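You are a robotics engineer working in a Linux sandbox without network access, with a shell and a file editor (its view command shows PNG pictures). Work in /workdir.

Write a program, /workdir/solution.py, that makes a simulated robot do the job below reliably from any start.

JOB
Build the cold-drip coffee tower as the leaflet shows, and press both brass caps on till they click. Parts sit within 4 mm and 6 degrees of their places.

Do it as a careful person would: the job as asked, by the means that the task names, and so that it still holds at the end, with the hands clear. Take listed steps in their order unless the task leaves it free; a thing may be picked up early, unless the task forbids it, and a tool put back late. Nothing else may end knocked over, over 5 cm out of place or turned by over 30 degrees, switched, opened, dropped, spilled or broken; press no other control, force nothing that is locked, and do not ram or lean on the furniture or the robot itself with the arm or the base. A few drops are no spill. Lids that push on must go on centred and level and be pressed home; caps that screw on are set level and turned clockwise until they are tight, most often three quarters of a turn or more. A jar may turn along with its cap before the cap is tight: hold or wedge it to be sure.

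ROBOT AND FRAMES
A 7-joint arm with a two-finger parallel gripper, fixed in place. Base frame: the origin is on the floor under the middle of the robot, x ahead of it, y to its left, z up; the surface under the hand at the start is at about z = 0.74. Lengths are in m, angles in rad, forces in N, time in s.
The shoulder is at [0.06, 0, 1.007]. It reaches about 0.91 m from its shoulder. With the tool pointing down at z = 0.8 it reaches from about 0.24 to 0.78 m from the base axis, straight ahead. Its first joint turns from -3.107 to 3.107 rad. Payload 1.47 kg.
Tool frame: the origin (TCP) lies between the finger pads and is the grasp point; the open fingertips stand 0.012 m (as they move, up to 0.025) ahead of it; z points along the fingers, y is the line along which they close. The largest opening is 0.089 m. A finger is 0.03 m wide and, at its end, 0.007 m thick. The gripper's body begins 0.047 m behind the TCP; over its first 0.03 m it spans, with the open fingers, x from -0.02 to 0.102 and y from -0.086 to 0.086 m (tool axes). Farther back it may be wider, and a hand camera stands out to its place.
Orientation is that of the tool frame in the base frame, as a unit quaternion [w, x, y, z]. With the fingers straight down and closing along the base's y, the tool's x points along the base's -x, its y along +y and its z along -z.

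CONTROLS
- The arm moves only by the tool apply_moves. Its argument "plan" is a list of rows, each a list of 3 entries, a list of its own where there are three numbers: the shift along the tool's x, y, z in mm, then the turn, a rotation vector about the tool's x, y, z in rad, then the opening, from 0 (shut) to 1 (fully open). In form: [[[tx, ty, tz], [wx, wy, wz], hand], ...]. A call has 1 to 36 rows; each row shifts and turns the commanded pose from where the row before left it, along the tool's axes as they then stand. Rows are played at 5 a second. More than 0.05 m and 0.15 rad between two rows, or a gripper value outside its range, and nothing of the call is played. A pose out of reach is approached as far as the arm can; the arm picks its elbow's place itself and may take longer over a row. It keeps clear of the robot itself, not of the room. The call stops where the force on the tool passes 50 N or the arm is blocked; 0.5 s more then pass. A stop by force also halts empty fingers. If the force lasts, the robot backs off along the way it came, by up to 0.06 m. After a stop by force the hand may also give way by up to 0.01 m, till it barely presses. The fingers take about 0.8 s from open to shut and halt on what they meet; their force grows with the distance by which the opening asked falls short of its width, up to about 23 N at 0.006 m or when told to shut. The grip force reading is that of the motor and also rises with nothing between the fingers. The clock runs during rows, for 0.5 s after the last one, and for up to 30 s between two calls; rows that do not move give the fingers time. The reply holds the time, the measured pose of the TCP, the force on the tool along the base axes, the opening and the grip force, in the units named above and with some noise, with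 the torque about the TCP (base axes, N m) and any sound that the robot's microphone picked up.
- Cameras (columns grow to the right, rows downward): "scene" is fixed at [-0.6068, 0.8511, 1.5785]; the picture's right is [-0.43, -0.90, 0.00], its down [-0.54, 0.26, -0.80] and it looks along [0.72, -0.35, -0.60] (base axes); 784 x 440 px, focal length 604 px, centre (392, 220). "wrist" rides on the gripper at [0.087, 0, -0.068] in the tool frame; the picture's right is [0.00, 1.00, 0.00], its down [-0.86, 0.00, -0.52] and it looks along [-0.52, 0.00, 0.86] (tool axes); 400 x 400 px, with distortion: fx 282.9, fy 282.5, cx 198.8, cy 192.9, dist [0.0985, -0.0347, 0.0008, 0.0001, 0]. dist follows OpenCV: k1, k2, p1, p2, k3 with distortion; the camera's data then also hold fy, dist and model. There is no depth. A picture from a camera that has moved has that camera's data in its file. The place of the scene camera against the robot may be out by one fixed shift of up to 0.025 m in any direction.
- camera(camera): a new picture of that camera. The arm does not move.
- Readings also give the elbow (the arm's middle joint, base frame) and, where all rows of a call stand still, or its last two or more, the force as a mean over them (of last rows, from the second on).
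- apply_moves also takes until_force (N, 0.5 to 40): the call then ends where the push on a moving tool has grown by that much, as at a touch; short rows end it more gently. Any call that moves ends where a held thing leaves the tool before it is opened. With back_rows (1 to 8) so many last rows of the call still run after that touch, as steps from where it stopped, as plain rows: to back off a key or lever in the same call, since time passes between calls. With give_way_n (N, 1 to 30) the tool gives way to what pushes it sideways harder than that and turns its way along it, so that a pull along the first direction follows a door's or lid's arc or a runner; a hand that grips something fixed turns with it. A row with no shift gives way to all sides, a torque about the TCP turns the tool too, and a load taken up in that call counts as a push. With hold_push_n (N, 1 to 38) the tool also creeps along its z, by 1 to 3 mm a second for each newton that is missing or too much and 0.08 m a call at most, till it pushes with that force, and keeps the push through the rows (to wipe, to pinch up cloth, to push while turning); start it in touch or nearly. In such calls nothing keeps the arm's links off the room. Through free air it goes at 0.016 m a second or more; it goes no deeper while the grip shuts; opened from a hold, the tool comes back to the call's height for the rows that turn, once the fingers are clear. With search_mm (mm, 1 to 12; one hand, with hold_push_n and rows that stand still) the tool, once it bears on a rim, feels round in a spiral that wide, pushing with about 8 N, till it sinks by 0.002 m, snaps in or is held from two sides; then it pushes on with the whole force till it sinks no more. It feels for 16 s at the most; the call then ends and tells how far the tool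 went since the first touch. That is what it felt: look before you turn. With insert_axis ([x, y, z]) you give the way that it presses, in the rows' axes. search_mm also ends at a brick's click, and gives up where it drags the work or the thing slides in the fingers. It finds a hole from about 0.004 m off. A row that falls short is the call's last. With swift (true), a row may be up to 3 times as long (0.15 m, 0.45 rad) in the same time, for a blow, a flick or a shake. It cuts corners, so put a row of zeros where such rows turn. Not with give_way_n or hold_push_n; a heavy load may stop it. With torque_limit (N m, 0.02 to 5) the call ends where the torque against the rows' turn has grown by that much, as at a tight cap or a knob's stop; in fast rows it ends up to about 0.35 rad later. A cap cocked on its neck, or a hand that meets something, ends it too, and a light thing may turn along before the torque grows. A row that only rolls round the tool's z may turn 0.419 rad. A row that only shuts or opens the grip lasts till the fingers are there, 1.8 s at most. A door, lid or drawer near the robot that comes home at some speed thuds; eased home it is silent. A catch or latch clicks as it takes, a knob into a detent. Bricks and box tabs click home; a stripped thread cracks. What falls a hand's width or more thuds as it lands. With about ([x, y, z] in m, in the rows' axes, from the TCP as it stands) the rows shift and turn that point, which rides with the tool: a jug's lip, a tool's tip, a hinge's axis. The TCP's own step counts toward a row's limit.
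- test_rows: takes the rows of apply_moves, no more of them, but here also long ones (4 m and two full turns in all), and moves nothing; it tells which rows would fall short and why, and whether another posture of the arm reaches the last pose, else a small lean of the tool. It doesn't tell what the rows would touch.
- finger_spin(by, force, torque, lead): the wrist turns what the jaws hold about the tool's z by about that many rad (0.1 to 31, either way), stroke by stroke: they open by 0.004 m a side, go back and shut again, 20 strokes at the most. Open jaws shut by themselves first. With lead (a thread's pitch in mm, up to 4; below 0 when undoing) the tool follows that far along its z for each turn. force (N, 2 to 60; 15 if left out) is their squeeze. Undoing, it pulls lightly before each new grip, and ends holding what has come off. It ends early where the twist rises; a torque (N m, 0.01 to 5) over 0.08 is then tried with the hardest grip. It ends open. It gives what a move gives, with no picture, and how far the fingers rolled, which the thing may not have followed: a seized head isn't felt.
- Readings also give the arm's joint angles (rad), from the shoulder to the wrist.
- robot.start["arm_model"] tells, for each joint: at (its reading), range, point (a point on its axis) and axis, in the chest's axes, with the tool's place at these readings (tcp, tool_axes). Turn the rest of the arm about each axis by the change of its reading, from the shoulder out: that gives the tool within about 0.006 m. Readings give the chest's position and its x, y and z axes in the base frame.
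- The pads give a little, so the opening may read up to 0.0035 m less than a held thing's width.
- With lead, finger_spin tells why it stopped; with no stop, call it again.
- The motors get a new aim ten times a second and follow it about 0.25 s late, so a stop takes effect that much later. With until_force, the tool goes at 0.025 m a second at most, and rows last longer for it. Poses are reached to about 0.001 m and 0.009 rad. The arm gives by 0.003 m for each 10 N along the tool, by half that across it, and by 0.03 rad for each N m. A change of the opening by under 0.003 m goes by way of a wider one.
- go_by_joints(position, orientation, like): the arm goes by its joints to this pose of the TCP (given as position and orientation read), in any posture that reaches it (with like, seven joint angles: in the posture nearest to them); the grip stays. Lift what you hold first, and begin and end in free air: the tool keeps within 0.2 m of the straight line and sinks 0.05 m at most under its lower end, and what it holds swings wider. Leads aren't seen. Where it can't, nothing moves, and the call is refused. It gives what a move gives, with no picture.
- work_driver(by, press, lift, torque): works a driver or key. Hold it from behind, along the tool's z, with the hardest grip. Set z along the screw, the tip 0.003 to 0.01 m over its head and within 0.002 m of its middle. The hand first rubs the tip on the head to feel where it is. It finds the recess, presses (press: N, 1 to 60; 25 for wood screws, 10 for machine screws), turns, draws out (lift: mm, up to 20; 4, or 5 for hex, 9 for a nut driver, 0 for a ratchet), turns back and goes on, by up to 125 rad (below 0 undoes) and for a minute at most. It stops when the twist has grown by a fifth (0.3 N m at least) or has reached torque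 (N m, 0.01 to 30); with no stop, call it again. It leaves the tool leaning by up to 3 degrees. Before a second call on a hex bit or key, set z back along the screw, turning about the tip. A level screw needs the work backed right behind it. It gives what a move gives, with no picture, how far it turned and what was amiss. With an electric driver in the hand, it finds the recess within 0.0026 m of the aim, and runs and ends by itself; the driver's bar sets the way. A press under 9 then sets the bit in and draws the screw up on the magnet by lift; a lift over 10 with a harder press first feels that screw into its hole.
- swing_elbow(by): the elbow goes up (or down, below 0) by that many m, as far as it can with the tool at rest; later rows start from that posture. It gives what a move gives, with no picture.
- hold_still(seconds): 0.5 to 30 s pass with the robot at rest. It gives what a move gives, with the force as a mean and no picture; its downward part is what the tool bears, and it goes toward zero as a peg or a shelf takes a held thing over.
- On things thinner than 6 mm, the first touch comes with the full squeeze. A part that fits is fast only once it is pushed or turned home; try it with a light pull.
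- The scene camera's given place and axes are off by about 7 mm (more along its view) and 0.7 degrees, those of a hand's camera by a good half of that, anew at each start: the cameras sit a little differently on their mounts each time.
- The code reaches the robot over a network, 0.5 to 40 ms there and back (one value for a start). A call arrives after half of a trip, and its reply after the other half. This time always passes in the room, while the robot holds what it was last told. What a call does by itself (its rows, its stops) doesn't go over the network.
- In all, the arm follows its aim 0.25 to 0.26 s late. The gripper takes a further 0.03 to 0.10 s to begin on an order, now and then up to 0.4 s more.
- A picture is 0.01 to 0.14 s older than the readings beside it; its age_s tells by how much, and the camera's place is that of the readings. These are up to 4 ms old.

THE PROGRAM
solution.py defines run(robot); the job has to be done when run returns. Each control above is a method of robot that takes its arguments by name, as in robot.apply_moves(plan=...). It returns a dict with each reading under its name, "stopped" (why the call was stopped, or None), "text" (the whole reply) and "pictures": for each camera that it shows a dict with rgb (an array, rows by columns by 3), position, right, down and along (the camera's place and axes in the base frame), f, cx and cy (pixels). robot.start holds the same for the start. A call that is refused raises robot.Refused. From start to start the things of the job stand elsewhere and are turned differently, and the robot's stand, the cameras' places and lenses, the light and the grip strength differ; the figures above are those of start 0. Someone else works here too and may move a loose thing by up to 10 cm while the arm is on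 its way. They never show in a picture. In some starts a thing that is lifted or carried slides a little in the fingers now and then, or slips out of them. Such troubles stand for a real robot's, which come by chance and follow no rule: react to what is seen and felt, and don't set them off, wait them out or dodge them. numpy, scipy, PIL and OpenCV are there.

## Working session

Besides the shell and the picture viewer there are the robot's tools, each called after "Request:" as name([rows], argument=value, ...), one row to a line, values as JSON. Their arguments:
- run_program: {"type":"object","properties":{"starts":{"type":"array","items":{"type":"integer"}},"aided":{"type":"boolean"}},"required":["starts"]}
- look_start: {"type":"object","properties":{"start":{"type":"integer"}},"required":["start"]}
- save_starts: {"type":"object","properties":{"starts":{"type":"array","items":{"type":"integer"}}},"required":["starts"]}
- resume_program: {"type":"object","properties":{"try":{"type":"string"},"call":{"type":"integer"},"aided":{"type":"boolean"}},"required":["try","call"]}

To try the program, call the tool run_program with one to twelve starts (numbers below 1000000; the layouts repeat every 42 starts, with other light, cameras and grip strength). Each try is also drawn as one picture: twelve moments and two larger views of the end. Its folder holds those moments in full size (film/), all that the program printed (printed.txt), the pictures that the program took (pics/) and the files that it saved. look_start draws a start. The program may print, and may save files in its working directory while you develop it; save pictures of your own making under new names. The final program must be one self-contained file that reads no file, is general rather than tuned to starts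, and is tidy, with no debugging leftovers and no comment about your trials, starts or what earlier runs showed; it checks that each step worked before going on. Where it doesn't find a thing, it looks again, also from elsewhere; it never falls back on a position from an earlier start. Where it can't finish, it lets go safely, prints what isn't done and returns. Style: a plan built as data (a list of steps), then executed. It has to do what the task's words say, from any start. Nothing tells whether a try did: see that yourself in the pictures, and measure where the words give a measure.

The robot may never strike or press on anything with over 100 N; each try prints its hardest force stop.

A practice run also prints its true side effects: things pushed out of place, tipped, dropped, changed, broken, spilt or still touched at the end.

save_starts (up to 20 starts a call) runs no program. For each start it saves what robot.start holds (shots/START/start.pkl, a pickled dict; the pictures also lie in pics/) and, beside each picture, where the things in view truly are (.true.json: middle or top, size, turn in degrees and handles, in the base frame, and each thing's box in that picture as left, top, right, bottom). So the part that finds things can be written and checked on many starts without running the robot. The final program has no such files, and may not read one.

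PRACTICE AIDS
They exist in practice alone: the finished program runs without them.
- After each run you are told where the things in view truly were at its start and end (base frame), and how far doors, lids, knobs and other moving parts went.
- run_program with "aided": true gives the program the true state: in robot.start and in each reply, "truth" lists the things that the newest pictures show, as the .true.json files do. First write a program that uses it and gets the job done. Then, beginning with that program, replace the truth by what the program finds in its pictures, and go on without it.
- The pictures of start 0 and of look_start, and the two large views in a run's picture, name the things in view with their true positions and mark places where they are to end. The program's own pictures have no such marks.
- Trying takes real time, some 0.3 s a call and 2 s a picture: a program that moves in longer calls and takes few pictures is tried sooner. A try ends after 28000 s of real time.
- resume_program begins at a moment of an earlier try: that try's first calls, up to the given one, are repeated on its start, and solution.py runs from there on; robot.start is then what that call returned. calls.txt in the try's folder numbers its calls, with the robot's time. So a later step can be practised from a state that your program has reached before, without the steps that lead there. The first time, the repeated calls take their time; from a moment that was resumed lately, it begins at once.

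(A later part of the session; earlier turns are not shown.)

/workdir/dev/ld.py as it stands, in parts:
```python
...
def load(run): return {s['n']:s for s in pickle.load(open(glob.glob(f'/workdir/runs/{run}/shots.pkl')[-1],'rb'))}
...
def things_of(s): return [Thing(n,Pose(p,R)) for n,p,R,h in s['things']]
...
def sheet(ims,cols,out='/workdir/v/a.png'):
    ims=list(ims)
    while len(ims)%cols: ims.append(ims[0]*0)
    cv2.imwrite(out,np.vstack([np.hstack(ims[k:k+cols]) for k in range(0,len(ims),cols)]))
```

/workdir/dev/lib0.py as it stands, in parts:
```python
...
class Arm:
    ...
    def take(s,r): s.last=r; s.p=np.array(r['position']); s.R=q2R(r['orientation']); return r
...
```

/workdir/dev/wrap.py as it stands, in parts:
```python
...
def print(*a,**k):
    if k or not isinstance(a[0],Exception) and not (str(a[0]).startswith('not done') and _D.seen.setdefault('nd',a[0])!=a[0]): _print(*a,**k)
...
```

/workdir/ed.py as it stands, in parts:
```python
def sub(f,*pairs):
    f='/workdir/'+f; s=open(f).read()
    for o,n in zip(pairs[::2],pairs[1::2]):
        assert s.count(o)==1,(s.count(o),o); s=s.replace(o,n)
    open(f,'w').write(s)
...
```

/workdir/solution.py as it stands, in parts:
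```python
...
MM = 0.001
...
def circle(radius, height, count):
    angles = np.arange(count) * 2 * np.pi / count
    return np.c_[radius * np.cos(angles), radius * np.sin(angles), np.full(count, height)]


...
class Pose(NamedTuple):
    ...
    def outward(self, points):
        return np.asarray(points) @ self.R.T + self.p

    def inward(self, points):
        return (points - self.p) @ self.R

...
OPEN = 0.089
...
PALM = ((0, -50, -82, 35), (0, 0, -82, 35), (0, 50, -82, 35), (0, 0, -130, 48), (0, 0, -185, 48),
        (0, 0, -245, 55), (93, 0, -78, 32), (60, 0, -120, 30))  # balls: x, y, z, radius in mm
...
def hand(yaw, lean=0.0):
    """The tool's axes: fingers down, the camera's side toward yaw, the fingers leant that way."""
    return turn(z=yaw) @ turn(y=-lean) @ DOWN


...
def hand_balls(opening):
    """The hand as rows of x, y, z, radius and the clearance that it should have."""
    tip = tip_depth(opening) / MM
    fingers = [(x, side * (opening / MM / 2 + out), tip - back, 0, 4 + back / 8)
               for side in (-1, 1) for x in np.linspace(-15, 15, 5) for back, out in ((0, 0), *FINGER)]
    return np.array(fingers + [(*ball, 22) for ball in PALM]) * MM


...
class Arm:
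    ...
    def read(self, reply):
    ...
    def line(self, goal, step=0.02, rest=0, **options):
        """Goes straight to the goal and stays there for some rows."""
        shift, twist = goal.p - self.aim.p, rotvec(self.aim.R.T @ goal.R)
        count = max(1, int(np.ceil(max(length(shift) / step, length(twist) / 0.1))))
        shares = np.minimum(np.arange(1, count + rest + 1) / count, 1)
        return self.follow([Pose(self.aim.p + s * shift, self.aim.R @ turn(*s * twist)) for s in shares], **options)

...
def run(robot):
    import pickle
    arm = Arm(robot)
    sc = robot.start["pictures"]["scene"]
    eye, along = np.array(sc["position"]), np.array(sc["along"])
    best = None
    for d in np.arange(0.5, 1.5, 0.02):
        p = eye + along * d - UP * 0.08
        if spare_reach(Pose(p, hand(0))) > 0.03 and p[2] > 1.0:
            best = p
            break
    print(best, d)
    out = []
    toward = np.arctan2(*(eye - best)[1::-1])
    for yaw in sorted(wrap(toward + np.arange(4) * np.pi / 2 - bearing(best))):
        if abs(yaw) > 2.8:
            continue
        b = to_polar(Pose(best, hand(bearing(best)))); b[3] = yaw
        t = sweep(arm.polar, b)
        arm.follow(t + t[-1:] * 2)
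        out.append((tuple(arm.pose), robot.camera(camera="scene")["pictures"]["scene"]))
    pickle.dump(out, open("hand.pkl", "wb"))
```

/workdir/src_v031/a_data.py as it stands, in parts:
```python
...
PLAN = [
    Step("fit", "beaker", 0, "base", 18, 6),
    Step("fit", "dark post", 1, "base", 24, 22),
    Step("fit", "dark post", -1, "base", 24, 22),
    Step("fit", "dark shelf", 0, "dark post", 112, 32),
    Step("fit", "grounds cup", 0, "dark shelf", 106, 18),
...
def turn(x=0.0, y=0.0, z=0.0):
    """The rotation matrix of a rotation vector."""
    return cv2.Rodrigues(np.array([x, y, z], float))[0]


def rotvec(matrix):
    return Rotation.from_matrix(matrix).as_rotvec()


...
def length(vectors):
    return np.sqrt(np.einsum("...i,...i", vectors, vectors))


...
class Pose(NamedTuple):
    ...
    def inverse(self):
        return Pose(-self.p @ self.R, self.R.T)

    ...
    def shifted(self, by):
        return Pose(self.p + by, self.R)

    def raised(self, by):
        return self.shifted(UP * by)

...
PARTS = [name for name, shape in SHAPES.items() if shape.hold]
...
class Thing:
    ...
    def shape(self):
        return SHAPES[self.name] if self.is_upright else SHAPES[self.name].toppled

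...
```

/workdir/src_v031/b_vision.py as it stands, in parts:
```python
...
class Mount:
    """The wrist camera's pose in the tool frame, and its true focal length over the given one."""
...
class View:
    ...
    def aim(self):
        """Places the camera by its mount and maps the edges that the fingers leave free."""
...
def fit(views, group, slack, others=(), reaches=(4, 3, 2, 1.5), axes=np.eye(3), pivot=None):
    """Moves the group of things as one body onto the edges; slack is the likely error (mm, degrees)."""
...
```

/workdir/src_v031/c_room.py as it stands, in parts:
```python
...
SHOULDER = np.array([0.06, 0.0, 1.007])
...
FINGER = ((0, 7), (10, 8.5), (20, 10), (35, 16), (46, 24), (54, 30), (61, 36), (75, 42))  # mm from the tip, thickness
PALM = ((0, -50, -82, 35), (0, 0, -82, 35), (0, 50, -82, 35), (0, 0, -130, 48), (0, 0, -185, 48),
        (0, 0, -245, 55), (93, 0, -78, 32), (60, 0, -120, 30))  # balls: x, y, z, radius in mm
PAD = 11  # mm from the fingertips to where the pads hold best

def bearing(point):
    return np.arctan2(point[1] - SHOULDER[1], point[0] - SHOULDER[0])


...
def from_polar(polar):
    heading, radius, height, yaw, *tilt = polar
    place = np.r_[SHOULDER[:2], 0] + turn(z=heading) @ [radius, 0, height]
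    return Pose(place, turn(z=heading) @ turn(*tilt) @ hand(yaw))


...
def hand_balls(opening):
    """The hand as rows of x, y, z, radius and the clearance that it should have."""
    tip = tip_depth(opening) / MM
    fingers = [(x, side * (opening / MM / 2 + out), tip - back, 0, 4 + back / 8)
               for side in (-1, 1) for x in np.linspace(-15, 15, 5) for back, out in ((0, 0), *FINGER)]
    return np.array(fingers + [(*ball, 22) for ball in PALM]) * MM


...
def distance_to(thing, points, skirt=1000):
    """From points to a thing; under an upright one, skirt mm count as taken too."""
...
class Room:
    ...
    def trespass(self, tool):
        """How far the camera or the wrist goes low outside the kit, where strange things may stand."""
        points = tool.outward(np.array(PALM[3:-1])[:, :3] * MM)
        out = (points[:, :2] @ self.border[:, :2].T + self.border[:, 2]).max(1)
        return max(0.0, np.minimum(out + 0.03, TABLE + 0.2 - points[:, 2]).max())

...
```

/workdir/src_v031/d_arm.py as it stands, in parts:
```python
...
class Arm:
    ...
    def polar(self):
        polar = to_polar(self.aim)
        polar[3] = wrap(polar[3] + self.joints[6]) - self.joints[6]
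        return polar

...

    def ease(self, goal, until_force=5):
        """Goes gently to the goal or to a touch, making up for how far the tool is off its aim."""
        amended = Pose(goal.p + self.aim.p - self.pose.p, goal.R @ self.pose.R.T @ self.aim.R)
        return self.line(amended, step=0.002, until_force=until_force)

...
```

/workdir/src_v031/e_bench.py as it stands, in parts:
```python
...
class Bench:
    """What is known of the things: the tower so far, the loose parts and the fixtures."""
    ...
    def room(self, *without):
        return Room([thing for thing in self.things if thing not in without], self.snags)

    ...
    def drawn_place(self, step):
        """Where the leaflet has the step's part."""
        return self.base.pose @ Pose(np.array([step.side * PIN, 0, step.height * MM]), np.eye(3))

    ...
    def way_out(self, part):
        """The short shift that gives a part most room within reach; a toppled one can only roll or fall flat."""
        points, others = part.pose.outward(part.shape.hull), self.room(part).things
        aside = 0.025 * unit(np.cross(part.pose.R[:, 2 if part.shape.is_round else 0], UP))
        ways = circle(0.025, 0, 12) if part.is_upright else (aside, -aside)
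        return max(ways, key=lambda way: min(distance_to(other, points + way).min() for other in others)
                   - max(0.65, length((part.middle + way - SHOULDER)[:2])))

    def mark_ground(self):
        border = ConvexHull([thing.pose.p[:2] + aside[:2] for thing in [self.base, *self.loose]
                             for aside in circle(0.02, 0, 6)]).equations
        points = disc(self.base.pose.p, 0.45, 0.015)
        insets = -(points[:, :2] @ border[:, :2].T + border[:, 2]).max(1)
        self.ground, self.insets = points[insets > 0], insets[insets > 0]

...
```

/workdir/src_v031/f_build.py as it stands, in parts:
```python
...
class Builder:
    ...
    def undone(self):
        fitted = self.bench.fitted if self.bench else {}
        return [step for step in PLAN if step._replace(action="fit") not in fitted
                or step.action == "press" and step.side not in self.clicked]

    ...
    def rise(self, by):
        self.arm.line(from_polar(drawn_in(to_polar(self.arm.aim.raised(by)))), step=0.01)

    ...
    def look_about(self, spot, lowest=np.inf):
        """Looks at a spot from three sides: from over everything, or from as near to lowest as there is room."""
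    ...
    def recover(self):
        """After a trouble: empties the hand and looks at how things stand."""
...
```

Request:
run_program(starts=[2072], aided=true)

```text
start 2072: the program crashed; ended at 0 s after 0 calls; force stops 0; side effects: none; picture: runs/034_start2072/film.png
truly, at the start (base frame, m): tower base middle [0.303, 0.498, 0.764], turned -138.0 degrees; coffee beaker middle [0.153, 0.584, 0.781], turned 72.0 degrees; dark post middle [0.456, 0.317, 0.809], turned -41.0 degrees; pale post middle [0.522, 0.392, 0.8], turned -41.0 degrees; dark post middle [0.489, 0.354, 0.809], turned -41.0 degrees; pale post middle [0.555, 0.429, 0.8], turned -41.0 degrees; dark shelf middle [0.18, 0.7, 0.759], turned -42.0 degrees; pale shelf middle [0.317, 0.718, 0.756], turned 136.0 degrees; grounds cup middle [0.15, 0.431, 0.769], turned -11.0 degrees; mesh filter middle [0.278, 0.283, 0.756], turned 13.0 degrees; drip ring middle [0.44, 0.444, 0.75], turned -33.0 degrees; brass dripper middle [0.645, 0.527, 0.758], turned -123.0 degrees; water flask middle [0.499, 0.529, 0.779], turned -116.0 degrees; flask lid middle [0.032, 0.632, 0.755], turned -158.0 degrees; brass cap middle [0.412, 0.575, 0.75], turned 13.0 degrees; brass cap middle [0.385, 0.278, 0.75], turned -72.0 degrees
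truly, at the end (base frame, m): tower base middle [0.303, 0.498, 0.764], turned -138.0 degrees; coffee beaker middle [0.153, 0.584, 0.781], turned 72.0 degrees; dark post middle [0.456, 0.317, 0.809], turned -41.0 degrees; pale post middle [0.522, 0.392, 0.8], turned -41.0 degrees; dark post middle [0.489, 0.354, 0.809], turned -41.0 degrees; pale post middle [0.555, 0.429, 0.8], turned -41.0 degrees; dark shelf middle [0.18, 0.7, 0.759], turned -42.0 degrees; pale shelf middle [0.317, 0.718, 0.756], turned 136.0 degrees; grounds cup middle [0.15, 0.431, 0.769], turned -11.0 degrees; mesh filter middle [0.278, 0.283, 0.756], turned 13.0 degrees; drip ring middle [0.44, 0.444, 0.75], turned -33.0 degrees; brass dripper middle [0.645, 0.527, 0.758], turned -123.0 degrees; water flask middle [0.499, 0.529, 0.779], turned -116.0 degrees; flask lid middle [0.032, 0.632, 0.755], turned -158.0 degrees; brass cap middle [0.412, 0.575, 0.75], turned 13.0 degrees; brass cap middle [0.385, 0.278, 0.75], turned -72.0 degrees
None 1.4800000000000009
Traceback (most recent call last):
  File "solution.py", line 2001, in run
    toward = np.arctan2(*(eye - best)[1::-1])
                          ~~~~^~~~~~
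TypeError: unsupported operand type(s) for -: 'float' and 'NoneType'
```

```bash
cd /workdir && sed -i 's/^    print(best, d)/    best = np.array([0.0, 0.56, 0.93])/' solution.py
```

```text
(no output)
```

Request:
run_program(starts=[2072], aided=true)

```text
start 2072: the program ran to its end; ended at 18 s after 8 calls; force stops 0; side effects: none; picture: runs/035_start2072/film.png
truly, at the start (base frame, m): tower base middle [0.303, 0.498, 0.764], turned -138.0 degrees; coffee beaker middle [0.153, 0.584, 0.781], turned 72.0 degrees; dark post middle [0.456, 0.317, 0.809], turned -41.0 degrees; pale post middle [0.522, 0.392, 0.8], turned -41.0 degrees; dark post middle [0.489, 0.354, 0.809], turned -41.0 degrees; pale post middle [0.555, 0.429, 0.8], turned -41.0 degrees; dark shelf middle [0.18, 0.7, 0.759], turned -42.0 degrees; pale shelf middle [0.317, 0.718, 0.756], turned 136.0 degrees; grounds cup middle [0.15, 0.431, 0.769], turned -11.0 degrees; mesh filter middle [0.278, 0.283, 0.756], turned 13.0 degrees; drip ring middle [0.44, 0.444, 0.75], turned -33.0 degrees; brass dripper middle [0.645, 0.527, 0.758], turned -123.0 degrees; water flask middle [0.499, 0.529, 0.779], turned -116.0 degrees; flask lid middle [0.032, 0.632, 0.755], turned -158.0 degrees; brass cap middle [0.412, 0.575, 0.75], turned 13.0 degrees; brass cap middle [0.385, 0.278, 0.75], turned -72.0 degrees
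truly, at the end (base frame, m): tower base middle [0.303, 0.498, 0.764], turned -138.0 degrees; coffee beaker middle [0.153, 0.584, 0.781], turned 72.0 degrees; dark post middle [0.456, 0.317, 0.809], turned -41.0 degrees; pale post middle [0.522, 0.392, 0.8], turned -41.0 degrees; dark post middle [0.489, 0.354, 0.809], turned -41.0 degrees; pale post middle [0.555, 0.429, 0.8], turned -41.0 degrees; dark shelf middle [0.18, 0.7, 0.759], turned -42.0 degrees; pale shelf middle [0.317, 0.718, 0.756], turned 136.0 degrees; grounds cup middle [0.15, 0.431, 0.769], turned -11.0 degrees; drip ring middle [0.44, 0.444, 0.75], turned -33.0 degrees; brass dripper middle [0.645, 0.527, 0.758], turned -123.0 degrees; water flask middle [0.499, 0.529, 0.779], turned -116.0 degrees; flask lid middle [0.032, 0.632, 0.755], turned -158.0 degrees; brass cap middle [0.412, 0.575, 0.75], turned 13.0 degrees; brass cap middle [0.385, 0.278, 0.75], turned -72.0 degrees; grinding ring middle [-0.049, 0.672, 0.756], turned -45.0 degrees
```

```bash
cd /workdir && cp final_v031.py solution.py && cat > dev/t6.py <<'E'
exec(open('/workdir/dev/ld.py').read())
out=pickle.load(open('/workdir/runs/035_start2072/hand.pkl','rb')); ims=[]; K=4
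OFF=np.array([float(a) for a in sys.argv[1:3]])
for (p,R),pic in out:
    T=Pose(p,R); C=np.array([pic['right'],pic['down'],pic['along']]); e=np.array(pic['position'])
    def pr(x):
        q=(T.outward(np.array(x)*MM)-e)@C.T; return (q[:2]/q[2]*pic['f']+[pic['cx'],pic['cy']]+OFF)*K, pic['f']/q[2]*K*MM
    im=cv2.resize(pic['rgb'][...,::-1],None,fx=K,fy=K,interpolation=cv2.INTER_CUBIC); im=(255*(im/255.)**.6).astype(np.uint8)
    for *c,r in PALM:
        u,s=pr(c); cv2.circle(im,tuple(u.astype(int).tolist()),int(r*s),(0,0,255),1)
    for b in hand_balls(OPEN)[:-len(PALM)]: cv2.circle(im,tuple(pr(b[:3]/MM)[0].astype(int).tolist()),1,(0,255,0),-1)
    if sys.argv[3:]:
        x0,x1,y,z0,z1=map(float,sys.argv[3:8]); cs=list(itertools.product((x0,x1),(-y,y),(z0,z1)))
        for a,b in itertools.combinations(cs,2):
            if sum(i!=j for i,j in zip(a,b))==1: cv2.line(im,tuple(pr(a)[0].astype(int).tolist()),tuple(pr(b)[0].astype(int).tolist()),(255,255,0),1)
    u=pr([0,0,-90])[0].astype(int); im=np.pad(im,((400,400),(400,400),(0,0)))[u[1]+400-330:u[1]+400+330,u[0]+400-370:u[0]+400+370]
    ims.append(im); print(T.inward(e))
sheet(ims,2)
E
python dev/t6.py 0 0
```

```text
[-0.54 -0.   -0.49]
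[ 0.   -0.54 -0.49]
[ 0.54  0.   -0.49]
[-0.    0.54 -0.49]
```

View /workdir/v/a.png

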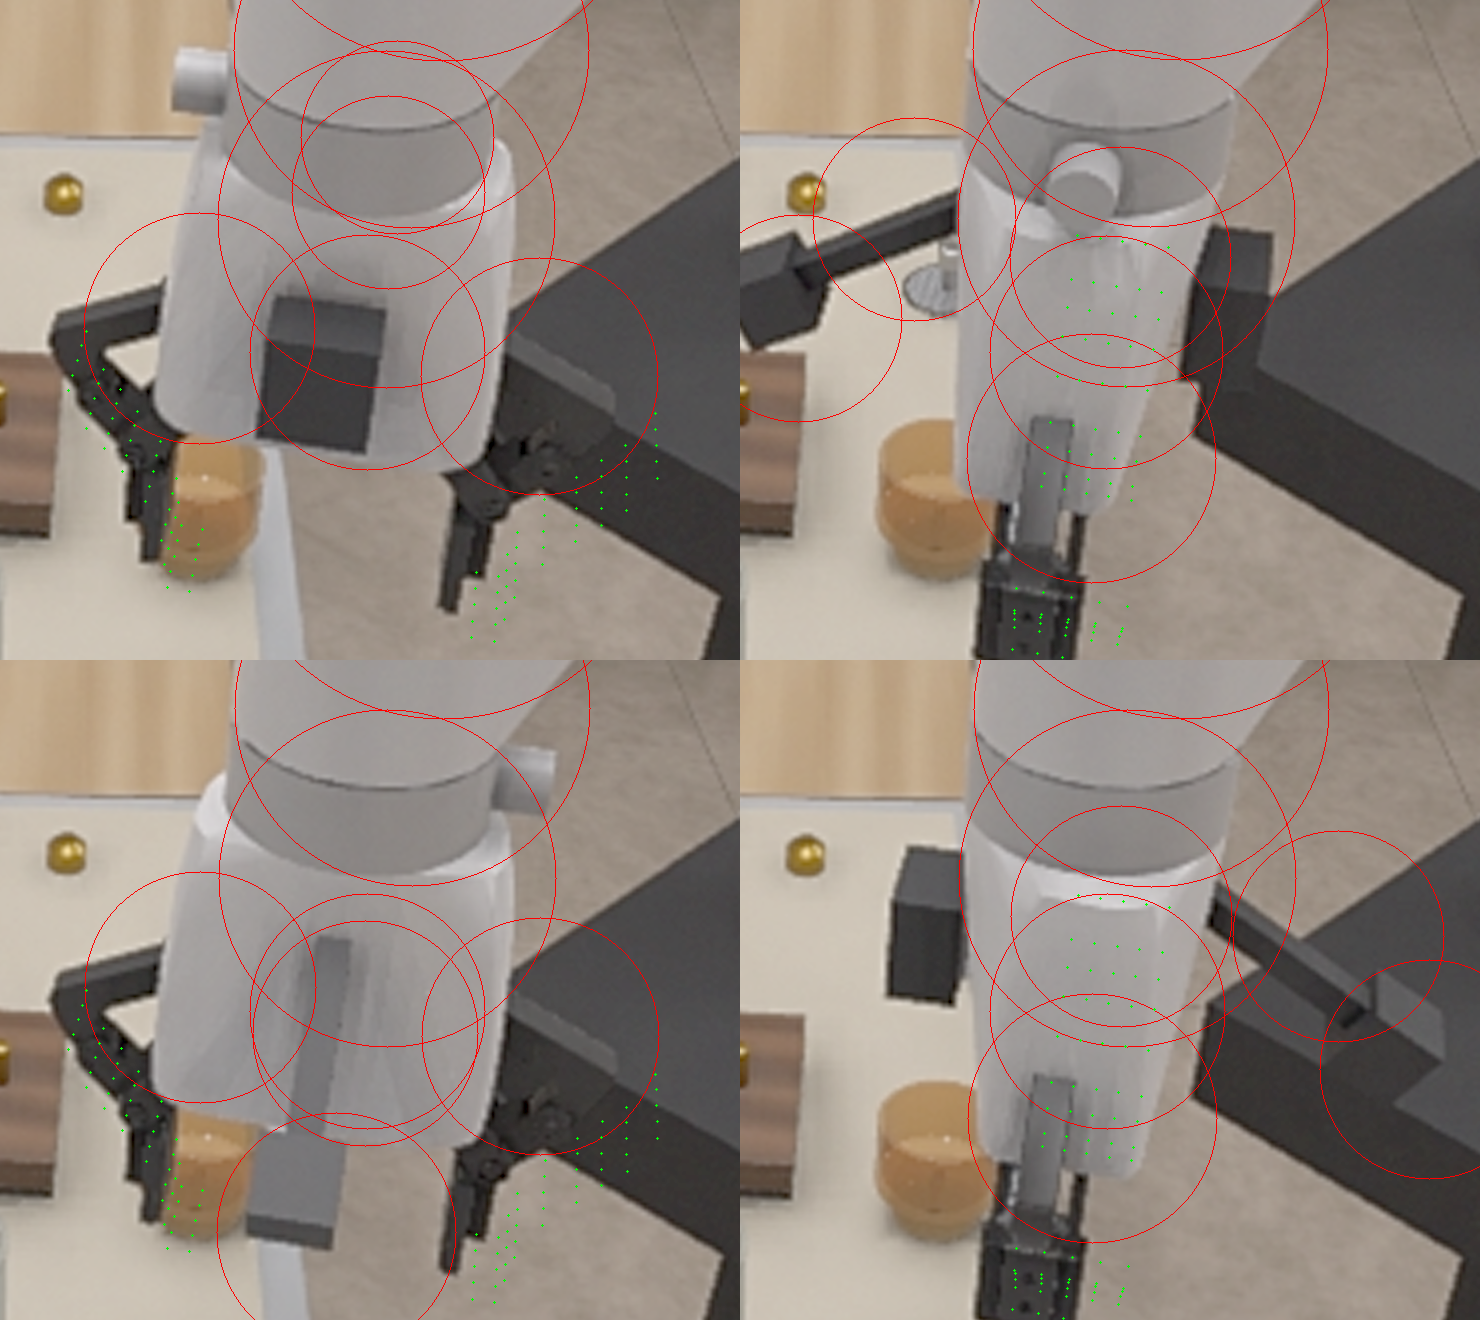

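```bash
cd /workdir && python dev/t6.py -8.5 -4.5 -32 -52 15 -86 -124 && python -c "
import cv2; im=cv2.imread('v/a.png'); cv2.imwrite('v/a.png',cv2.resize(im,None,fx=.75,fy=.75,interpolation=cv2.INTER_AREA))"
```

```text
[-0.54 -0.   -0.49]
[ 0.   -0.54 -0.49]
[ 0.54  0.   -0.49]
[-0.    0.54 -0.49]
```

View /workdir/v/a.png

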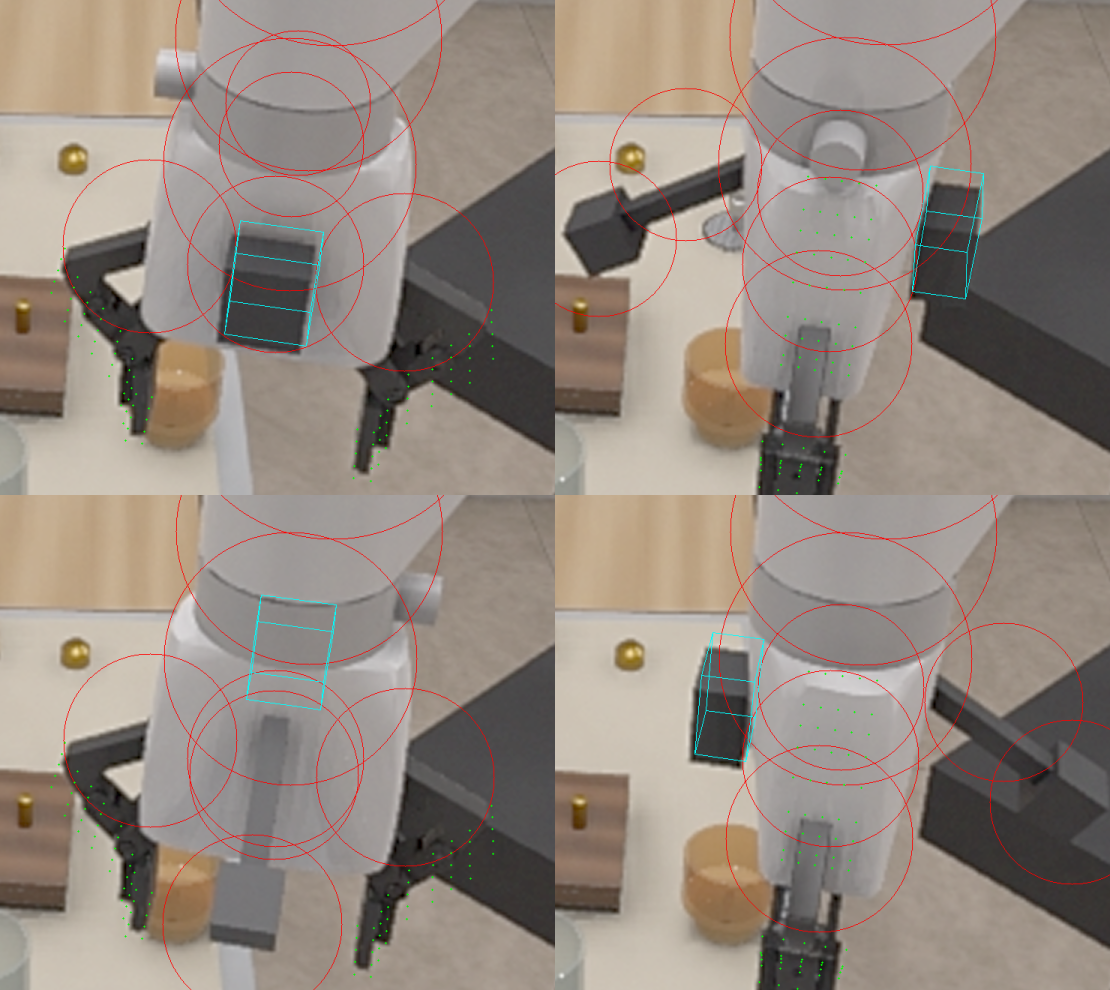

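```bash
cd /workdir && cat src/e_bench.py; cat ed.py; cat inj.sh; ls dev
```

```text
# ---------------------------------------------------------------- what is where

DETOUR = 2.5  # the cost of having to take a part once more


class Bench:
    """What is known of the things: the tower so far, the loose parts and the fixtures."""

    def __init__(self, base):
        self.base = base
        self.fitted = {}  # by the step that fitted them
        self.loose, self.fixtures = [], []
        self.mat_tint = None
        self.ground = self.insets = None  # points of the table within the kit, and how far within
        self.snags = []  # tool poses at which a grip has failed
        self.first_views, self.first_parts = [], []  # the kit as it was at the start
        self.axes = {}  # which way each kind of part pointed when it was last let go

    @property
    def tower(self):
        return [self.base, *self.fitted.values()]

    @property
    def things(self):
        return self.tower + self.loose + self.fixtures

    @property
    def vessels(self):
        return [part for part in self.loose + self.tower if part.shape.bore]

    def vessel_of(self, part):
        """The open vessel that a part has fallen into, if any."""
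        points = part.pose.outward(part.shape.hull)
        for vessel in self.vessels:
            inside = vessel.pose.inward(points)
            inside = inside[inside[:, 2] < vessel.shape.height - 3 * MM]
            if len(inside) and inside[:, 2].min() > 0 and length(inside[:, :2]).max() < (vessel.shape.bore + 3) * MM:
                return vessel if part.shape.radius < vessel.shape.bore * MM else None

    def room(self, *without):
        return Room([thing for thing in self.things if thing not in without], self.snags)

    def missing(self):
        names = [thing.name for thing in self.things]
        return [name for name in PARTS if names.count(name) < SHAPES[name].count]

    def drawn_place(self, step):
        """Where the leaflet has the step's part."""
        return self.base.pose @ Pose(np.array([step.side * PIN, 0, step.height * MM]), np.eye(3))

    def seat(self, step):
        """Where the step's part goes, given how the parts under it have come to sit."""
        place = self.drawn_place(step)
        offsets = {done.side: self.drawn_place(done).inward(thing.pose.outward(UP * thing.shape.height)) * [1, 1, 0]
                   for done, thing in self.fitted.items() if done.part == step.on and step.side in (0, done.side)}
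        if not offsets:
            return place
        skew = (offsets[1][1] - offsets[-1][1]) / (2 * PIN) if len(offsets) == 2 else 0
        return place @ Pose(np.mean(list(offsets.values()), 0), turn(z=skew))

    def leads(self, views, clues, centre, radius):
        """Where the missing parts may be around centre, the likeliest first; toppled ones are sought in the clues."""
        centre, found, leads = np.r_[centre[:2], TABLE], [], []
        floors = [(centre, radius)]
        for plate in self.tower:
            if plate.shape.boxes and distance_to(plate, centre) < radius:
                middle, top = plate.pose.p if radius > 0.1 else centre, plate.pose.p[2] + plate.shape.boxes[0][3] * MM
                floors += [(np.r_[middle[:2], height], min(radius, 0.12)) for height in (top, top - 12 * MM)]
        vessels = [vessel for vessel in self.vessels if distance_to(vessel, centre) < radius]
        floors += [(vessel.pose.outward(UP * (vessel.shape.drums[0][2] + 5) * MM), 0.03) for vessel in vessels]
        known = self.loose + [part for part in self.tower if part.shape.is_round]
        clues = [clue.without([part for part in known if part not in vessels]) for clue in clues]
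        for name in self.missing():
            found += find_upright(views, name, centre, radius, self.mat_tint, self.things)
            find = find_fallen if SHAPES[name].is_round else find_propped
            for floor in floors if clues else ():
                found += map(self.weigh, find(views, clues, name, *floor, self.mat_tint, self.things))
        for thing in sorted(found, key=SCORE, reverse=True):
            taken = any(overlap(thing, other) for other in self.tower + self.loose + leads
                        if other is not self.vessel_of(thing))
            sunk = thing.pose.outward(thing.shape.hull)[:, 2].min() < TABLE - 8 * MM
            if thing.score > GONE / 2 and not (taken or sunk or self.is_stranger(thing)):
                leads.append(thing)
        return leads

    def weigh(self, thing):
        """Scores a find lower if it floats, is sunk into something, or has turned end for end."""
        points = thing.pose.outward(thing.shape.hull)
        points = np.array([points, points - UP * 5 * MM])
        gaps = [points[..., 2] - TABLE, *(distance_to(other, points, 0) for other in self.things)]
        as_found, let_down = np.min(gaps, 2).T / MM
        thing.score *= np.interp(as_found.min(), (-9, -3.5), (0, 1))
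        thing.score *= np.interp((np.minimum(as_found, 0) - let_down).max(), (1, 3), (0.75, 1))
        thing.score *= np.interp(thing.pose.R[:, 2] @ self.axes.get(thing.name, UP), (-0.9, -0.5), (0.8, 1))
        return thing

    def is_at_home(self, thing):
        return any(first.name == thing.name and length(thing.middle - first.middle) < 6 * MM
                   for first in self.first_parts)

    def is_stranger(self, thing):
        """Whether a find is something else that has been there from the start."""
        return not self.is_at_home(thing) and outline_match(self.first_views, [thing])[0] > 0.6 * thing.score

    def changes(self, views):
        return [view.since(min(self.first_views, key=lambda first: length(first.camera.p - view.camera.p)))
                for view in views]

    def search(self, views, clues, centre, radius):
        """Counts the missing parts that show well as found."""
        for thing in self.leads(views, clues, centre, radius):
            if thing.score > (FOUND if thing.shape.is_round else SURE) and thing.name in self.missing():
                self.loose.append(thing)

    def find_on_seat(self, views, step, least_score):
        """Counts the step's part as fitted if it shows on its seat; else tells how it may be stuck there."""
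        part = Thing(step.part, self.seat(step))
        home = find_nearby(views, part, disc(0, 3 * MM, MM), [np.eye(3)], self.things, (1, 1, 0.05, 0, 0, 1))
        shifts = np.vstack([disc(UP * height * MM, 0.012, 0.002) for height in np.arange(0, step.travel + 6, 2)])
        tilts = [np.eye(3), *(turn(*axis) for angle in (0.1, 0.2, 0.35) for axis in circle(angle, 0, 8))]
        stuck = find_nearby(views, part, shifts, tilts, self.things)
        if home.score > max(least_score, 0.75 * stuck.score) and length(home.pose.p - part.pose.p) < 4.5 * MM:
            self.fitted[step] = home
        return rate(views, stuck, self.mat_tint, self.things)

    def is_gone(self, views, thing):
        guess, others = replace(thing), [other for other in self.things if other is not thing]
        fit(views, [guess], (1, 1, 0, 0, 0, 0), others, (2, 1.5))
        score, in_sight = outline_match(views, [guess], others)
        return in_sight > 0.5 and score < GONE

    def forget_moved(self, views):
        """Forgets the loose parts that the views show to have gone, and tells which."""
        gone = [thing for thing in self.loose if self.is_gone(views, thing)]
        self.loose = [thing for thing in self.loose if thing not in gone]
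        return gone

    def move_tower(self, pose):
        before = self.base.pose
        for thing in self.tower:
            thing.pose = nudged(thing.pose, np.r_[pose.p - before.p, 0, 0, pose.yaw - before.yaw], before.p, np.eye(3))

    def follow_tower(self, views):
        """Fits the tower to the views; tells whether it is where it was taken to be."""
        before = self.base.pose
        fit(views, self.tower, (1, 1, 0, 0, 0, 0.5), self.things)
        self.base.score, in_sight = outline_match(views, self.tower, self.things)
        if self.base.score < FOUND:
            self.move_tower(before)
        return self.base.score >= FOUND or in_sight < 0.25

    def refind_tower(self, views):
        """Finds the tower after a shift, and forgets its newest parts if they have come off."""
        before = self.base.pose
        outline = np.vstack([thing.outline_in(before) for thing in self.tower])
        outline = thinned(outline[unhidden(views[-1], before.outward(outline[:, :3]), self.tower)], 80)
        options = []
        for pose in [before, *best_poses(views, outline, disc(before.p, 0.13, 3 * MM),
                                         [turn(z=angle) @ before.R for angle in np.radians(np.arange(-88, 91, 2))], 4)]:
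            self.move_tower(pose)
            self.follow_tower(views)
            options.append((-self.base.score, self.base.pose))
        cost, pose = min(options, key=COST)
        self.move_tower(pose if -cost > FOUND else before)
        while -cost > FOUND and self.fitted and self.is_gone(views, self.tower[-1]):
            self.fitted.popitem()

    def room_at(self, step, without=None):
        """The room as it will be when the step's turn has come."""
        earlier = [done for done in PLAN[:PLAN.index(step)] if done.action == "fit"]
        used = {done.part for done in earlier} - {step.part}
        tower = [Thing(done.part, self.drawn_place(done)) for done in earlier]
        loose = [thing for thing in self.loose if thing.name not in used and thing is not without]
        return Room([self.base, *tower, *loose, *self.fixtures])

    def free_spots(self, part, footprint):
        """Places on the table for a part, the roomiest first."""
        others = [thing for thing in self.things if thing is not part]
        setting = (0.3 * np.minimum(distance_to(self.base, self.ground), 0.12) + np.minimum(self.insets, 0.06)
                   - 2 / 3 * (length(self.ground[:, :2] - SHOULDER[:2]) - 0.45) ** 2)
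        for other in others:
            if other in self.loose and not other.is_upright:
                setting += np.minimum(distance_to(other, self.ground), 0.14)
        spots = []
        for spin in spins(np.pi if part.shape.is_round else np.pi / 12, np.pi):
            points = self.ground[:, None] + footprint @ spin.T
            gaps = np.min([distance_to(other, points).min(1) for other in others], 0)
            merit = np.minimum(gaps, 0.05) + setting
            spots += [(-merit[i], Pose(self.ground[i], spin)) for i in np.flatnonzero(gaps > 0.008)]
        return [pose for _, pose in sorted(spots, key=COST)[:150]]

    def parking(self, part, grip):
        """The cost and the tool's pose for setting a part down: upright, or else on its side or its edge."""
        best = self.parking_at(part, grip, 0)
        if best[0] > DETOUR and abs(lean_of(grip.tool)) > 0.7:
            cost, tool = self.parking_at(part, grip, 1.2 if part.shape.is_flat else np.pi / 2)
            best = min(best, (cost + DETOUR, tool), key=COST)
        return best

    def parking_at(self, part, grip, tilt):
        """Finds a spot where a part can be set down at this tilt, and is easy to take again."""
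        step = next(step for step in PLAN if step.part == part.name)
        room, shape = self.room(part), SHAPES[part.name]
        in_spot = stance(shape, grip, tilt)
        if not -0.9 < lean_of(in_spot) < 1.5:
            return np.inf, None
        later, again, footprint = self.room_at(step, part), grips(shape)[0].tool, shape.hull
        if tilt:
            foot = -(in_spot @ grip.tool.inverse()).R[:, 2]
            later, again = room, Pose(UP * (shape.radius + 0.02), hand(np.arctan2(foot[1], foot[0]), 0.75))
            footprint = circle(np.hypot(shape.radius, shape.height / 2), 0, 24)
        best = np.inf, None
        for rank, spot in enumerate(self.free_spots(part, footprint)):
            likes = likenesses(shape, spot)
            now = room.costs([like @ in_spot for like in likes], grip.width + 8 * MM, headroom(shape))
            then = later.costs([like @ again for like in likes], grip.width + 12 * MM, 0.05)
            costs = now + (then if tilt else then.min()) + 0.02 * rank
            best = min(best, (costs.min(), likes[costs.argmin()] @ in_spot), key=COST)
            if best[0] < 0.02 * rank + 0.6:
                break
        return best

    def turning(self, part, parking=None):
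        """The best way to take a part so as to stand it up, or to bring it where parking says."""
        room, takes, parking = self.room(part), {}, parking or self.parking
        for grip in cross_grips(part.shape):
            lean = round(lean_of(grip.tool), 2)
            if grip.cost < takes.setdefault(lean, Take(np.inf)).cost:
                takes[lean] = min(takes[lean], take_with(room, part, grip), key=COST)
        best = Take(np.inf)
        for take in sorted(takes.values(), key=COST):
            if take.cost + 0.6 < best.cost:
                best = min(best, take._replace(cost=take.cost + parking(part, take.grip)[0]), key=COST)
        return best

    def hindrance(self, part):
        """The way to take the nearest loose part that crowds this one."""
        points = part.pose.outward(part.shape.hull)
        gaps = [(distance_to(other, points).min(), other) for other in self.loose if other is not part]
        takes = (best_take(self.room(other), other) if other.is_upright else self.turning(other)
                 for gap, other in sorted(gaps, key=COST) if gap < 0.05)
        return next((take for take in takes if take.cost < np.inf), None)

    def way_out(self, part):
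        """The short shift that gives a part most room within reach; a toppled one can only roll or fall flat."""
        points, others = part.pose.outward(part.shape.hull), self.room(part).things
        aside = 0.025 * unit(np.cross(part.pose.R[:, 2 if part.shape.is_round else 0], UP))
        ways = circle(0.025, 0, 12) if part.is_upright else (aside, -aside)
        return max(ways, key=lambda way: min(distance_to(other, points + way).min() for other in others)
                   - max(0.65, length((part.middle + way - SHOULDER)[:2])))

    def mark_ground(self):
        border = ConvexHull([thing.pose.p[:2] + aside[:2] for thing in [self.base, *self.loose]
                             for aside in circle(0.02, 0, 6)]).equations
        points = disc(self.base.pose.p, 0.45, 0.015)
        insets = -(points[:, :2] @ border[:, :2].T + border[:, 2]).max(1)
        self.ground, self.insets = points[insets > 0], insets[insets > 0]

    def find_stands(self, views):
        for name, kept in (("rack", "shelf"), ("peg board", "dark post")):
            parts = [thing for thing in self.loose if kept in thing.name]
            stand = parts and find_stand(views, name, parts, self.things)
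            if stand and stand.score > FOUND:
                self.fixtures.append(stand)


def sub(f,*pairs):
    f='/workdir/'+f; s=open(f).read()
    for o,n in zip(pairs[::2],pairs[1::2]):
        assert s.count(o)==1,(s.count(o),o); s=s.replace(o,n)
    open(f,'w').write(s)
def span(f,a,b,new):
    f='/workdir/'+f; s=open(f).read(); assert s.count(a)==1,(s.count(a),a); i=s.index(a); j=len(s) if b is None else s.index(b,i+len(a)); open(f,'w').write(s[:i]+new+s[j:])
#!/bin/bash
cd /workdir; ./mk.sh; echo "_DROP={k:v*${1:-.3} for k,v in {'beaker':.3,'dark post':.3,'pale post':.3,'dripper':.4,'water flask':.4,'brass cap':.4,'dark shelf':.4,'pale shelf':.4,'grounds cup':.4,'mesh filter':.5,'drip ring':.5,'flask lid':.6}.items()}" >> solution.py
at.py
ba.py
cal.py
cal38.pkl
cover.py
dropall.py
fallen_a.pkl
fallen_b.pkl
fk.py
held.py
ld.py
lib0.py
mc.py
mkfallen.py
picsof.py
resume.py
rims.py
slides.py
surv.py
t1.py
t2.py
t3.py
t4.py
t5.py
t6.py
tat.py
tcand.py
tfallen.py
tflip.py
theld.py
tints.py
tleads.py
tlocal.py
tmodel.py
tplan.py
tright.py
tsurvey.py
tsurvey2.py
verify.py
vis0.py
wrap.py
```

```bash
cd /workdir && export OMP_NUM_THREADS=1 OPENBLAS_NUM_THREADS=1 && cat > dev/mklay.py <<'E'
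exec(open('/workdir/dev/ld.py').read())
L={}
for d in sorted(glob.glob('/workdir/runs/*/shots.pkl'))[::-1]:
    r=d.split('/')[-2]; lay=int(r.split('start')[1])%42
    if lay in L or r[:3] in('023','024'): continue
    try: s=[s for s in load(r).values() if s['step']][0]; th=things_of(s)
    except Exception: continue
    if s['step'][1]!='beaker' or len(th)<17: continue
    L[lay]=[(t.name,*t.pose) for t in th]
pickle.dump(L,open('/workdir/dev/layouts.pkl','wb')); print(sorted(L), sorted(set(range(42))-set(L)))
E
python dev/mklay.py; ls shots | tr '\n' ' '; python -c "
import json,glob
f=sorted(glob.glob('shots/*/pics/*.true.json'))[0]; print(f); print(open(f).read()[:900])"
```

```text
[0, 1, 2, 3, 4, 5, 6, 7, 8, 9, 10, 11, 12, 13, 14, 15, 16, 17, 18, 19, 20, 21, 22, 23, 24, 25, 26, 27, 28, 29, 30, 31, 32, 33, 34, 35, 36, 37] [38, 39, 40, 41]
0 1 10 11 117 118 119 12 122 124 125 13 14 15 16 17 18 19 2 20 21 22 23 24 25 26 27 28 29 3 30 31 32 33 34 35 36 37 38 39 4 40 41 42 43 44 45 5 6 7 75 76 77 8 80 82 83 84 85 9 shots/0/pics/000_scene.true.json
{"time_s": 0.0, "things": [{"name": "tower base", "centre": [0.281, 0.453, 0.764], "size": [0.19, 0.11, 0.046], "yaw": -40.0, "tilt": 0, "foot_top_z": [0.741, 0.787], "box": [349, 229, 423, 302]}, {"name": "coffee beaker", "centre": [0.083, 0.475, 0.781], "size": [0.056, 0.056, 0.078], "yaw": -44.0, "tilt": 0, "foot_top_z": [0.742, 0.82], "box": [408, 293, 440, 344]}, {"name": "dark post", "centre": [0.515, 0.3, 0.809], "size": [0.022, 0.022, 0.12], "yaw": -34.0, "tilt": 0, "foot_top_z": [0.749, 0.869], "box": [398, 149, 407, 194]}, {"name": "pale post", "centre": [0.571, 0.383, 0.8], "size": [0.022, 0.022, 0.102], "yaw": -34.0, "tilt": 0, "foot_top_z": [0.749, 0.851], "box": [357, 153, 367, 191]}, {"name": "dark post", "centre":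 [0.543, 0.342, 0.809], "size": [0.022, 0.022, 0.12], "yaw": -34.0, "tilt": 0, "foot_top_z": [0.749, 0.869], "box": [377, 148, 387, 193]}, {"name": "pale post", 
```

```bash
cd /workdir && export OMP_NUM_THREADS=1 OPENBLAS_NUM_THREADS=1 && cat > dev/dry.py <<'E'
# dry.py SRC PARITY SEED : plays the plan with no robot and tells the least true clearance of the hand's body
import sys,glob,pickle,time
exec(''.join(open(f).read() for f in sorted(glob.glob(f'/workdir/{sys.argv[1]}/*.py'))))
P={'box':list(itertools.product((-52,-42),(-15,0,15),(-83,-100,-117))),
   'body':[(np.sign(c)*abs(c)**.6*a,np.sign(s)*abs(s)**.6*b,z) for z,a,b in((-47,19,52),(-77,21,52),(-100,28,50),(-130,36,46)) for c,s,_ in circle(1,0,16)]+[tuple(p) for z in(-160,-190,-220) for p in circle(39,z,12)],
   'stub':[(x,-52,z) for x in(-9,9) for z in(-152,-170)],
   'cam':[tuple(np.array([93,0,-78])+turn(y=-.54)@c) for c in itertools.product((-12,12),(-12,12),(-12,12))]}
NAMES=sum(([k]*len(v) for k,v in P.items()),[]); P=np.array(sum(P.values(),[]))*MM
class Fake(Arm):
    def __init__(s,b):
        s.b=b; s.mount=Mount(); s.jaws=s.opening=OPEN; s.sounds=[]; s.pose=s.aim=from_polar([bearing(b.bench.base.pose.p),.5,1.1,0,0,0]); s.joints=np.zeros(7); s.width=0; s.worst=(9,'')
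    def look(s): return None
    def settle(s): pass
    def follow(s,tools,**o):
        s.opening=max(s.jaws,s.width)
        if o.get('until_force')==3: tools=[tools[-1].raised(.012)]
        th=s.b.bench.room(s.b.held).things
        for a,b in zip([s.aim,*tools],tools):
            assert 'until_force' in o or (length(a.p-b.p)<.0499 and length(rotvec(a.R.T@b.R))<.1499),(length(a.p-b.p),length(rotvec(a.R.T@b.R)))
        pts=np.array([t.outward(P) for t in [s.aim,*tools]]); pts=np.concatenate([pts[:-1]*(1-k)+pts[1:]*k for k in(.25,.5,.75,1)])
        for t in th:
            d=distance_to(t,pts,0).min(0); s.worst=min(s.worst,(d.min(),NAMES[d.argmin()]+'/'+t.name))
        for t in tools: s.pose=s.aim=t; s.joints[6]=-s.polar[3]
        return True
class Dry(Builder):
    def __init__(s,bench):
        s.bench=bench; s.held=s.grip=None; s.moved=set(); s.tries=Counter(); s.clicked={1,-1}; s.arm=Fake(s); s.log=[]; s.down=None
        bench.forget_moved=lambda v:[]; bench.follow_tower=lambda v:True; bench.is_gone=lambda *a:False
    def sight(s,*a): pass
    def follow_held(s,*a): pass
    def feel_mouth(s,*a): pass
    def pick(s,take): s.arm.width=take.grip.width; s.cost=take.cost; super().pick(take)
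    def move_aside(s,take): s.log.append(f'aside {take.part.name} {take.cost:.1f}'); super().move_aside(take)
    def lower(s,tool,travel): s.arm.line(tool); return True
    def let_go(s): s.down=Thing(s.held.name,s.arm.pose@s.grip.tool.inverse()); super().let_go(); s.arm.width=0
    def check_seat(s,step): s.bench.fitted[step]=s.down; s.down=None
    def note_click(s,step): s.clicked.add(step.side)
    def take_stock(s,spot):
        if s.down: s.bench.loose.append(s.down); s.down=None
        s.rise(max(0.0, 0.94 - s.arm.aim.p[2])); s.look_about(spot)
    def draw_out(s,part):
        s.log.append(f'draw {part.name}'); way=s.bench.way_out(part); super().draw_out(part); part.pose=part.pose.shifted(way)
def bench_of(th):
    th=[Thing(n,Pose(p,R)) for n,p,R in th]; b=Bench(th[0]); b.loose=[t for t in th if t.name in PARTS]; b.fixtures=[t for t in th[1:] if t.name not in PARTS]; b.mark_ground(); b.first_parts=[replace(t) for t in b.loose]; return b
LAY=pickle.load(open('/workdir/dev/layouts.pkl','rb'))
if len(sys.argv)>3:
  seed=int(sys.argv[3]); n=Counter(); t0=time.time()
  for lay,th in sorted(LAY.items()):
    if lay%2!=int(sys.argv[2]): continue
    rng=np.random.default_rng(seed*100+lay); b=bench_of(th); d=Dry(b)
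    while d.undone and d.tries[st:=d.undone[0]]<6:
        if seed and not d.tries[st] and PLAN.index(st)>=7 and not any(k in st.part for k in('post','shelf')):
            part=next(p for p in b.loose if p.name==st.part)
            for _ in range(20):
                q=part.pose.shifted(turn(z=rng.uniform(0,7))@[rng.uniform(.04,.1),0,0])
                if min(distance_to(o,q.outward(part.shape.hull)).min() for o in b.things if o is not part)>.012 and length(q.p[:2]-SHOULDER[:2])<.74: part.pose=q; break
        d.tries[st]+=1; d.arm.worst=(9,'')
        try: d.fit(st)
        except Trouble as e:
            d.log.append(f'!{st.part}: {str(e)[-22:]}'); n['trouble']+=1
            try: d.recover()
            except Trouble: d.log.append('!!')
        if d.arm.worst[0]<.008: d.log.append(f'[{st.part} c{d.cost:.1f} {d.arm.worst[1]} {d.arm.worst[0]*1000:.0f}]'); n['near']+=1; n['hit']+=int(d.arm.worst[0]<.002)
    n['aside']+=sum(l.startswith('aside') for l in d.log); n['draw']+=sum(l.startswith('draw') for l in d.log); n['undone']+=bool(d.undone)
    log=[f'{k}'+(f' x{v}' if v>1 else '') for k,v in Counter(l for l in d.log if not l.startswith('aside')).items()]
    if log: print(lay,'UNDONE' if d.undone else '',*log,flush=True)
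  print(dict(n),round(time.time()-t0))
E
(timeout 570 python dev/dry.py src_v031 0 0 > /tmp/d0 2>&1 & timeout 570 python dev/dry.py src_v031 1 0 > /tmp/d1 2>&1; wait); cat /tmp/d0 /tmp/d1
```

```text
2  [mesh filter c1.7 box/dark shelf 4]
14  [brass cap c4.6 box/pale shelf -2]
{'aside': 10, 'draw': 0, 'undone': 0, 'near': 2, 'hit': 1} 452
29  [beaker c0.2 box/dark post 3]
{'aside': 10, 'draw': 0, 'undone': 0, 'near': 1, 'hit': 0} 423
```

```bash
cd /workdir && export OMP_NUM_THREADS=1 OPENBLAS_NUM_THREADS=1 && python - <<'E'
from ed import *
sub('src/c_room.py','''PALM = ((0, -50, -82, 35), (0, 0, -82, 35), (0, 50, -82, 35), (0, 0, -130, 48), (0, 0, -185, 48),
        (0, 0, -245, 55), (93, 0, -78, 32), (60, 0, -120, 30))  # balls: x, y, z, radius in mm
''','''# The rest of the hand, as balls: x, y, z, radius in mm.
PALM = ((0, -50, -82, 35), (0, 0, -82, 35), (0, 50, -82, 35), (-38, 0, -100, 27), (60, 0, -120, 30))
WRIST = ((0, 0, -130, 48), (0, 0, -185, 48), (0, 0, -245, 55), (0, -42, -162, 18))
CAMERA = (93, 0, -78, 32)
''','for ball in PALM])','for ball in (*PALM, *WRIST, CAMERA)])','np.array(PALM[3:-1])','np.array([*WRIST, CAMERA])')
E
grep -n "PALM\|CAMERA\|WRIST\b" src/*.py | cut -c1-150
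(timeout 570 python dev/dry.py src 0 0 > /tmp/d0 2>&1 & timeout 570 python dev/dry.py src 1 0 > /tmp/d1 2>&1; wait); cat /tmp/d0 /tmp/d1
```

```text
src/c_room.py:7:PALM = ((0, -50, -82, 35), (0, 0, -82, 35), (0, 50, -82, 35), (-38, 0, -100, 27), (60, 0, -120, 30))
src/c_room.py:8:WRIST = ((0, 0, -130, 48), (0, 0, -185, 48), (0, 0, -245, 55), (0, -42, -162, 18))
src/c_room.py:9:CAMERA = (93, 0, -78, 32)
src/c_room.py:89:    return np.array(fingers + [(*ball, 22) for ball in (*PALM, *WRIST, CAMERA)]) * MM
src/c_room.py:135:        points = tool.outward(np.array([*WRIST, CAMERA])[:, :3] * MM)
{'aside': 11, 'draw': 0, 'undone': 0} 455
{'aside': 10, 'draw': 0, 'undone': 0} 433
```

```bash
cd /workdir && export OMP_NUM_THREADS=1 OPENBLAS_NUM_THREADS=1 && (timeout 1700 python dev/dry.py src 0 1 > /tmp/d0 2>&1 & timeout 1700 python dev/dry.py src 1 1 > /tmp/d1 2>&1; wait); cat /tmp/d0 /tmp/d1
```

```text
{'aside': 11, 'draw': 0, 'undone': 0} 433
{'aside': 10, 'draw': 0, 'undone': 0} 406
```

```bash
cd /workdir && export OMP_NUM_THREADS=1 OPENBLAS_NUM_THREADS=1 && cat > dev/dry2.py <<'E'
# dry2.py SRC PARITY : a late part stands close by the tower
exec(open('/workdir/dev/dry.py').read())
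n=Counter(); t0=time.time()
for lay,th in sorted(LAY.items()):
  if lay%2!=int(sys.argv[2]): continue
  for k in (12,14,15,16):
    rng=np.random.default_rng(k*100+lay); b=bench_of(th); st=PLAN[k]
    for s in PLAN[:k]:
        if s.action=='fit': b.loose.remove(next(p for p in b.loose if p.name==s.part)); b.fitted[s]=Thing(s.part,b.drawn_place(s))
    part=next(p for p in b.loose if p.name==st.part); d=Dry(b); d.arm.pose=d.arm.aim=d.arm.aim.raised(.05)
    while True:
        q=Pose(b.base.pose.p+np.r_[rng.uniform(-.2,.2,2),0],np.eye(3)); pts=q.outward(part.shape.hull); gap=distance_to(b.base,pts).min()
        if min(distance_to(o,pts).min() for o in b.things if o is not part)>.004 and gap<.05 and length(q.p[:2]-SHOULDER[:2])<.72: part.pose=q; break
    while st in d.undone and d.tries[st]<6:
        d.tries[st]+=1; d.arm.worst=(9,'')
        try: d.fit(st)
        except Trouble as e:
            d.log.append(f'!{str(e)[-18:]}'); n['trouble']+=1
            try: d.recover()
            except Trouble: d.log.append('!!')
        if d.arm.worst[0]<.006: d.log.append(f'[{d.arm.worst[1]} {d.arm.worst[0]*1000:.0f}]'); n['near']+=1; n['hit']+=int(d.arm.worst[0]<.002)
    n['all']+=1; n['draw']+=any(l.startswith('draw') for l in d.log); n['undone']+=st in d.undone
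    log=[f'{k}'+(f' x{v}' if v>1 else '') for k,v in Counter(l for l in d.log if not l.startswith('aside')).items()]
    if log: print(lay,st.part,f'gap {gap*1000:.0f} at',(b.base.pose.inward(q.p)[:2]*1000).round(),f'r {length(q.p[:2]-SHOULDER[:2]):.2f}','UNDONE' if st in d.undone else '',*log,flush=True)
print(dict(n),round(time.time()-t0))
E
(timeout 570 python dev/dry2.py src 0 > /tmp/d0 2>&1 & timeout 570 python dev/dry2.py src 1 > /tmp/d1 2>&1; wait); cat /tmp/d0 /tmp/d1
```

```text
26 brass cap gap 43 at [  75. -108.] r 0.69  [body/water flask 6]
{'all': 76, 'draw': 0, 'undone': 0, 'near': 1, 'hit': 0} 102
5 brass cap gap 28 at [-130.  -73.] r 0.70  [body/water flask 5]
13 brass cap gap 6 at [111.  26.] r 0.63 UNDONE draw brass cap x6 !p can't be reached x6
27 flask lid gap 8 at [ 66. -91.] r 0.71 UNDONE draw flask lid x6 !d can't be reached x6
{'all': 76, 'draw': 2, 'undone': 2, 'near': 1, 'hit': 0, 'trouble': 12} 142
```

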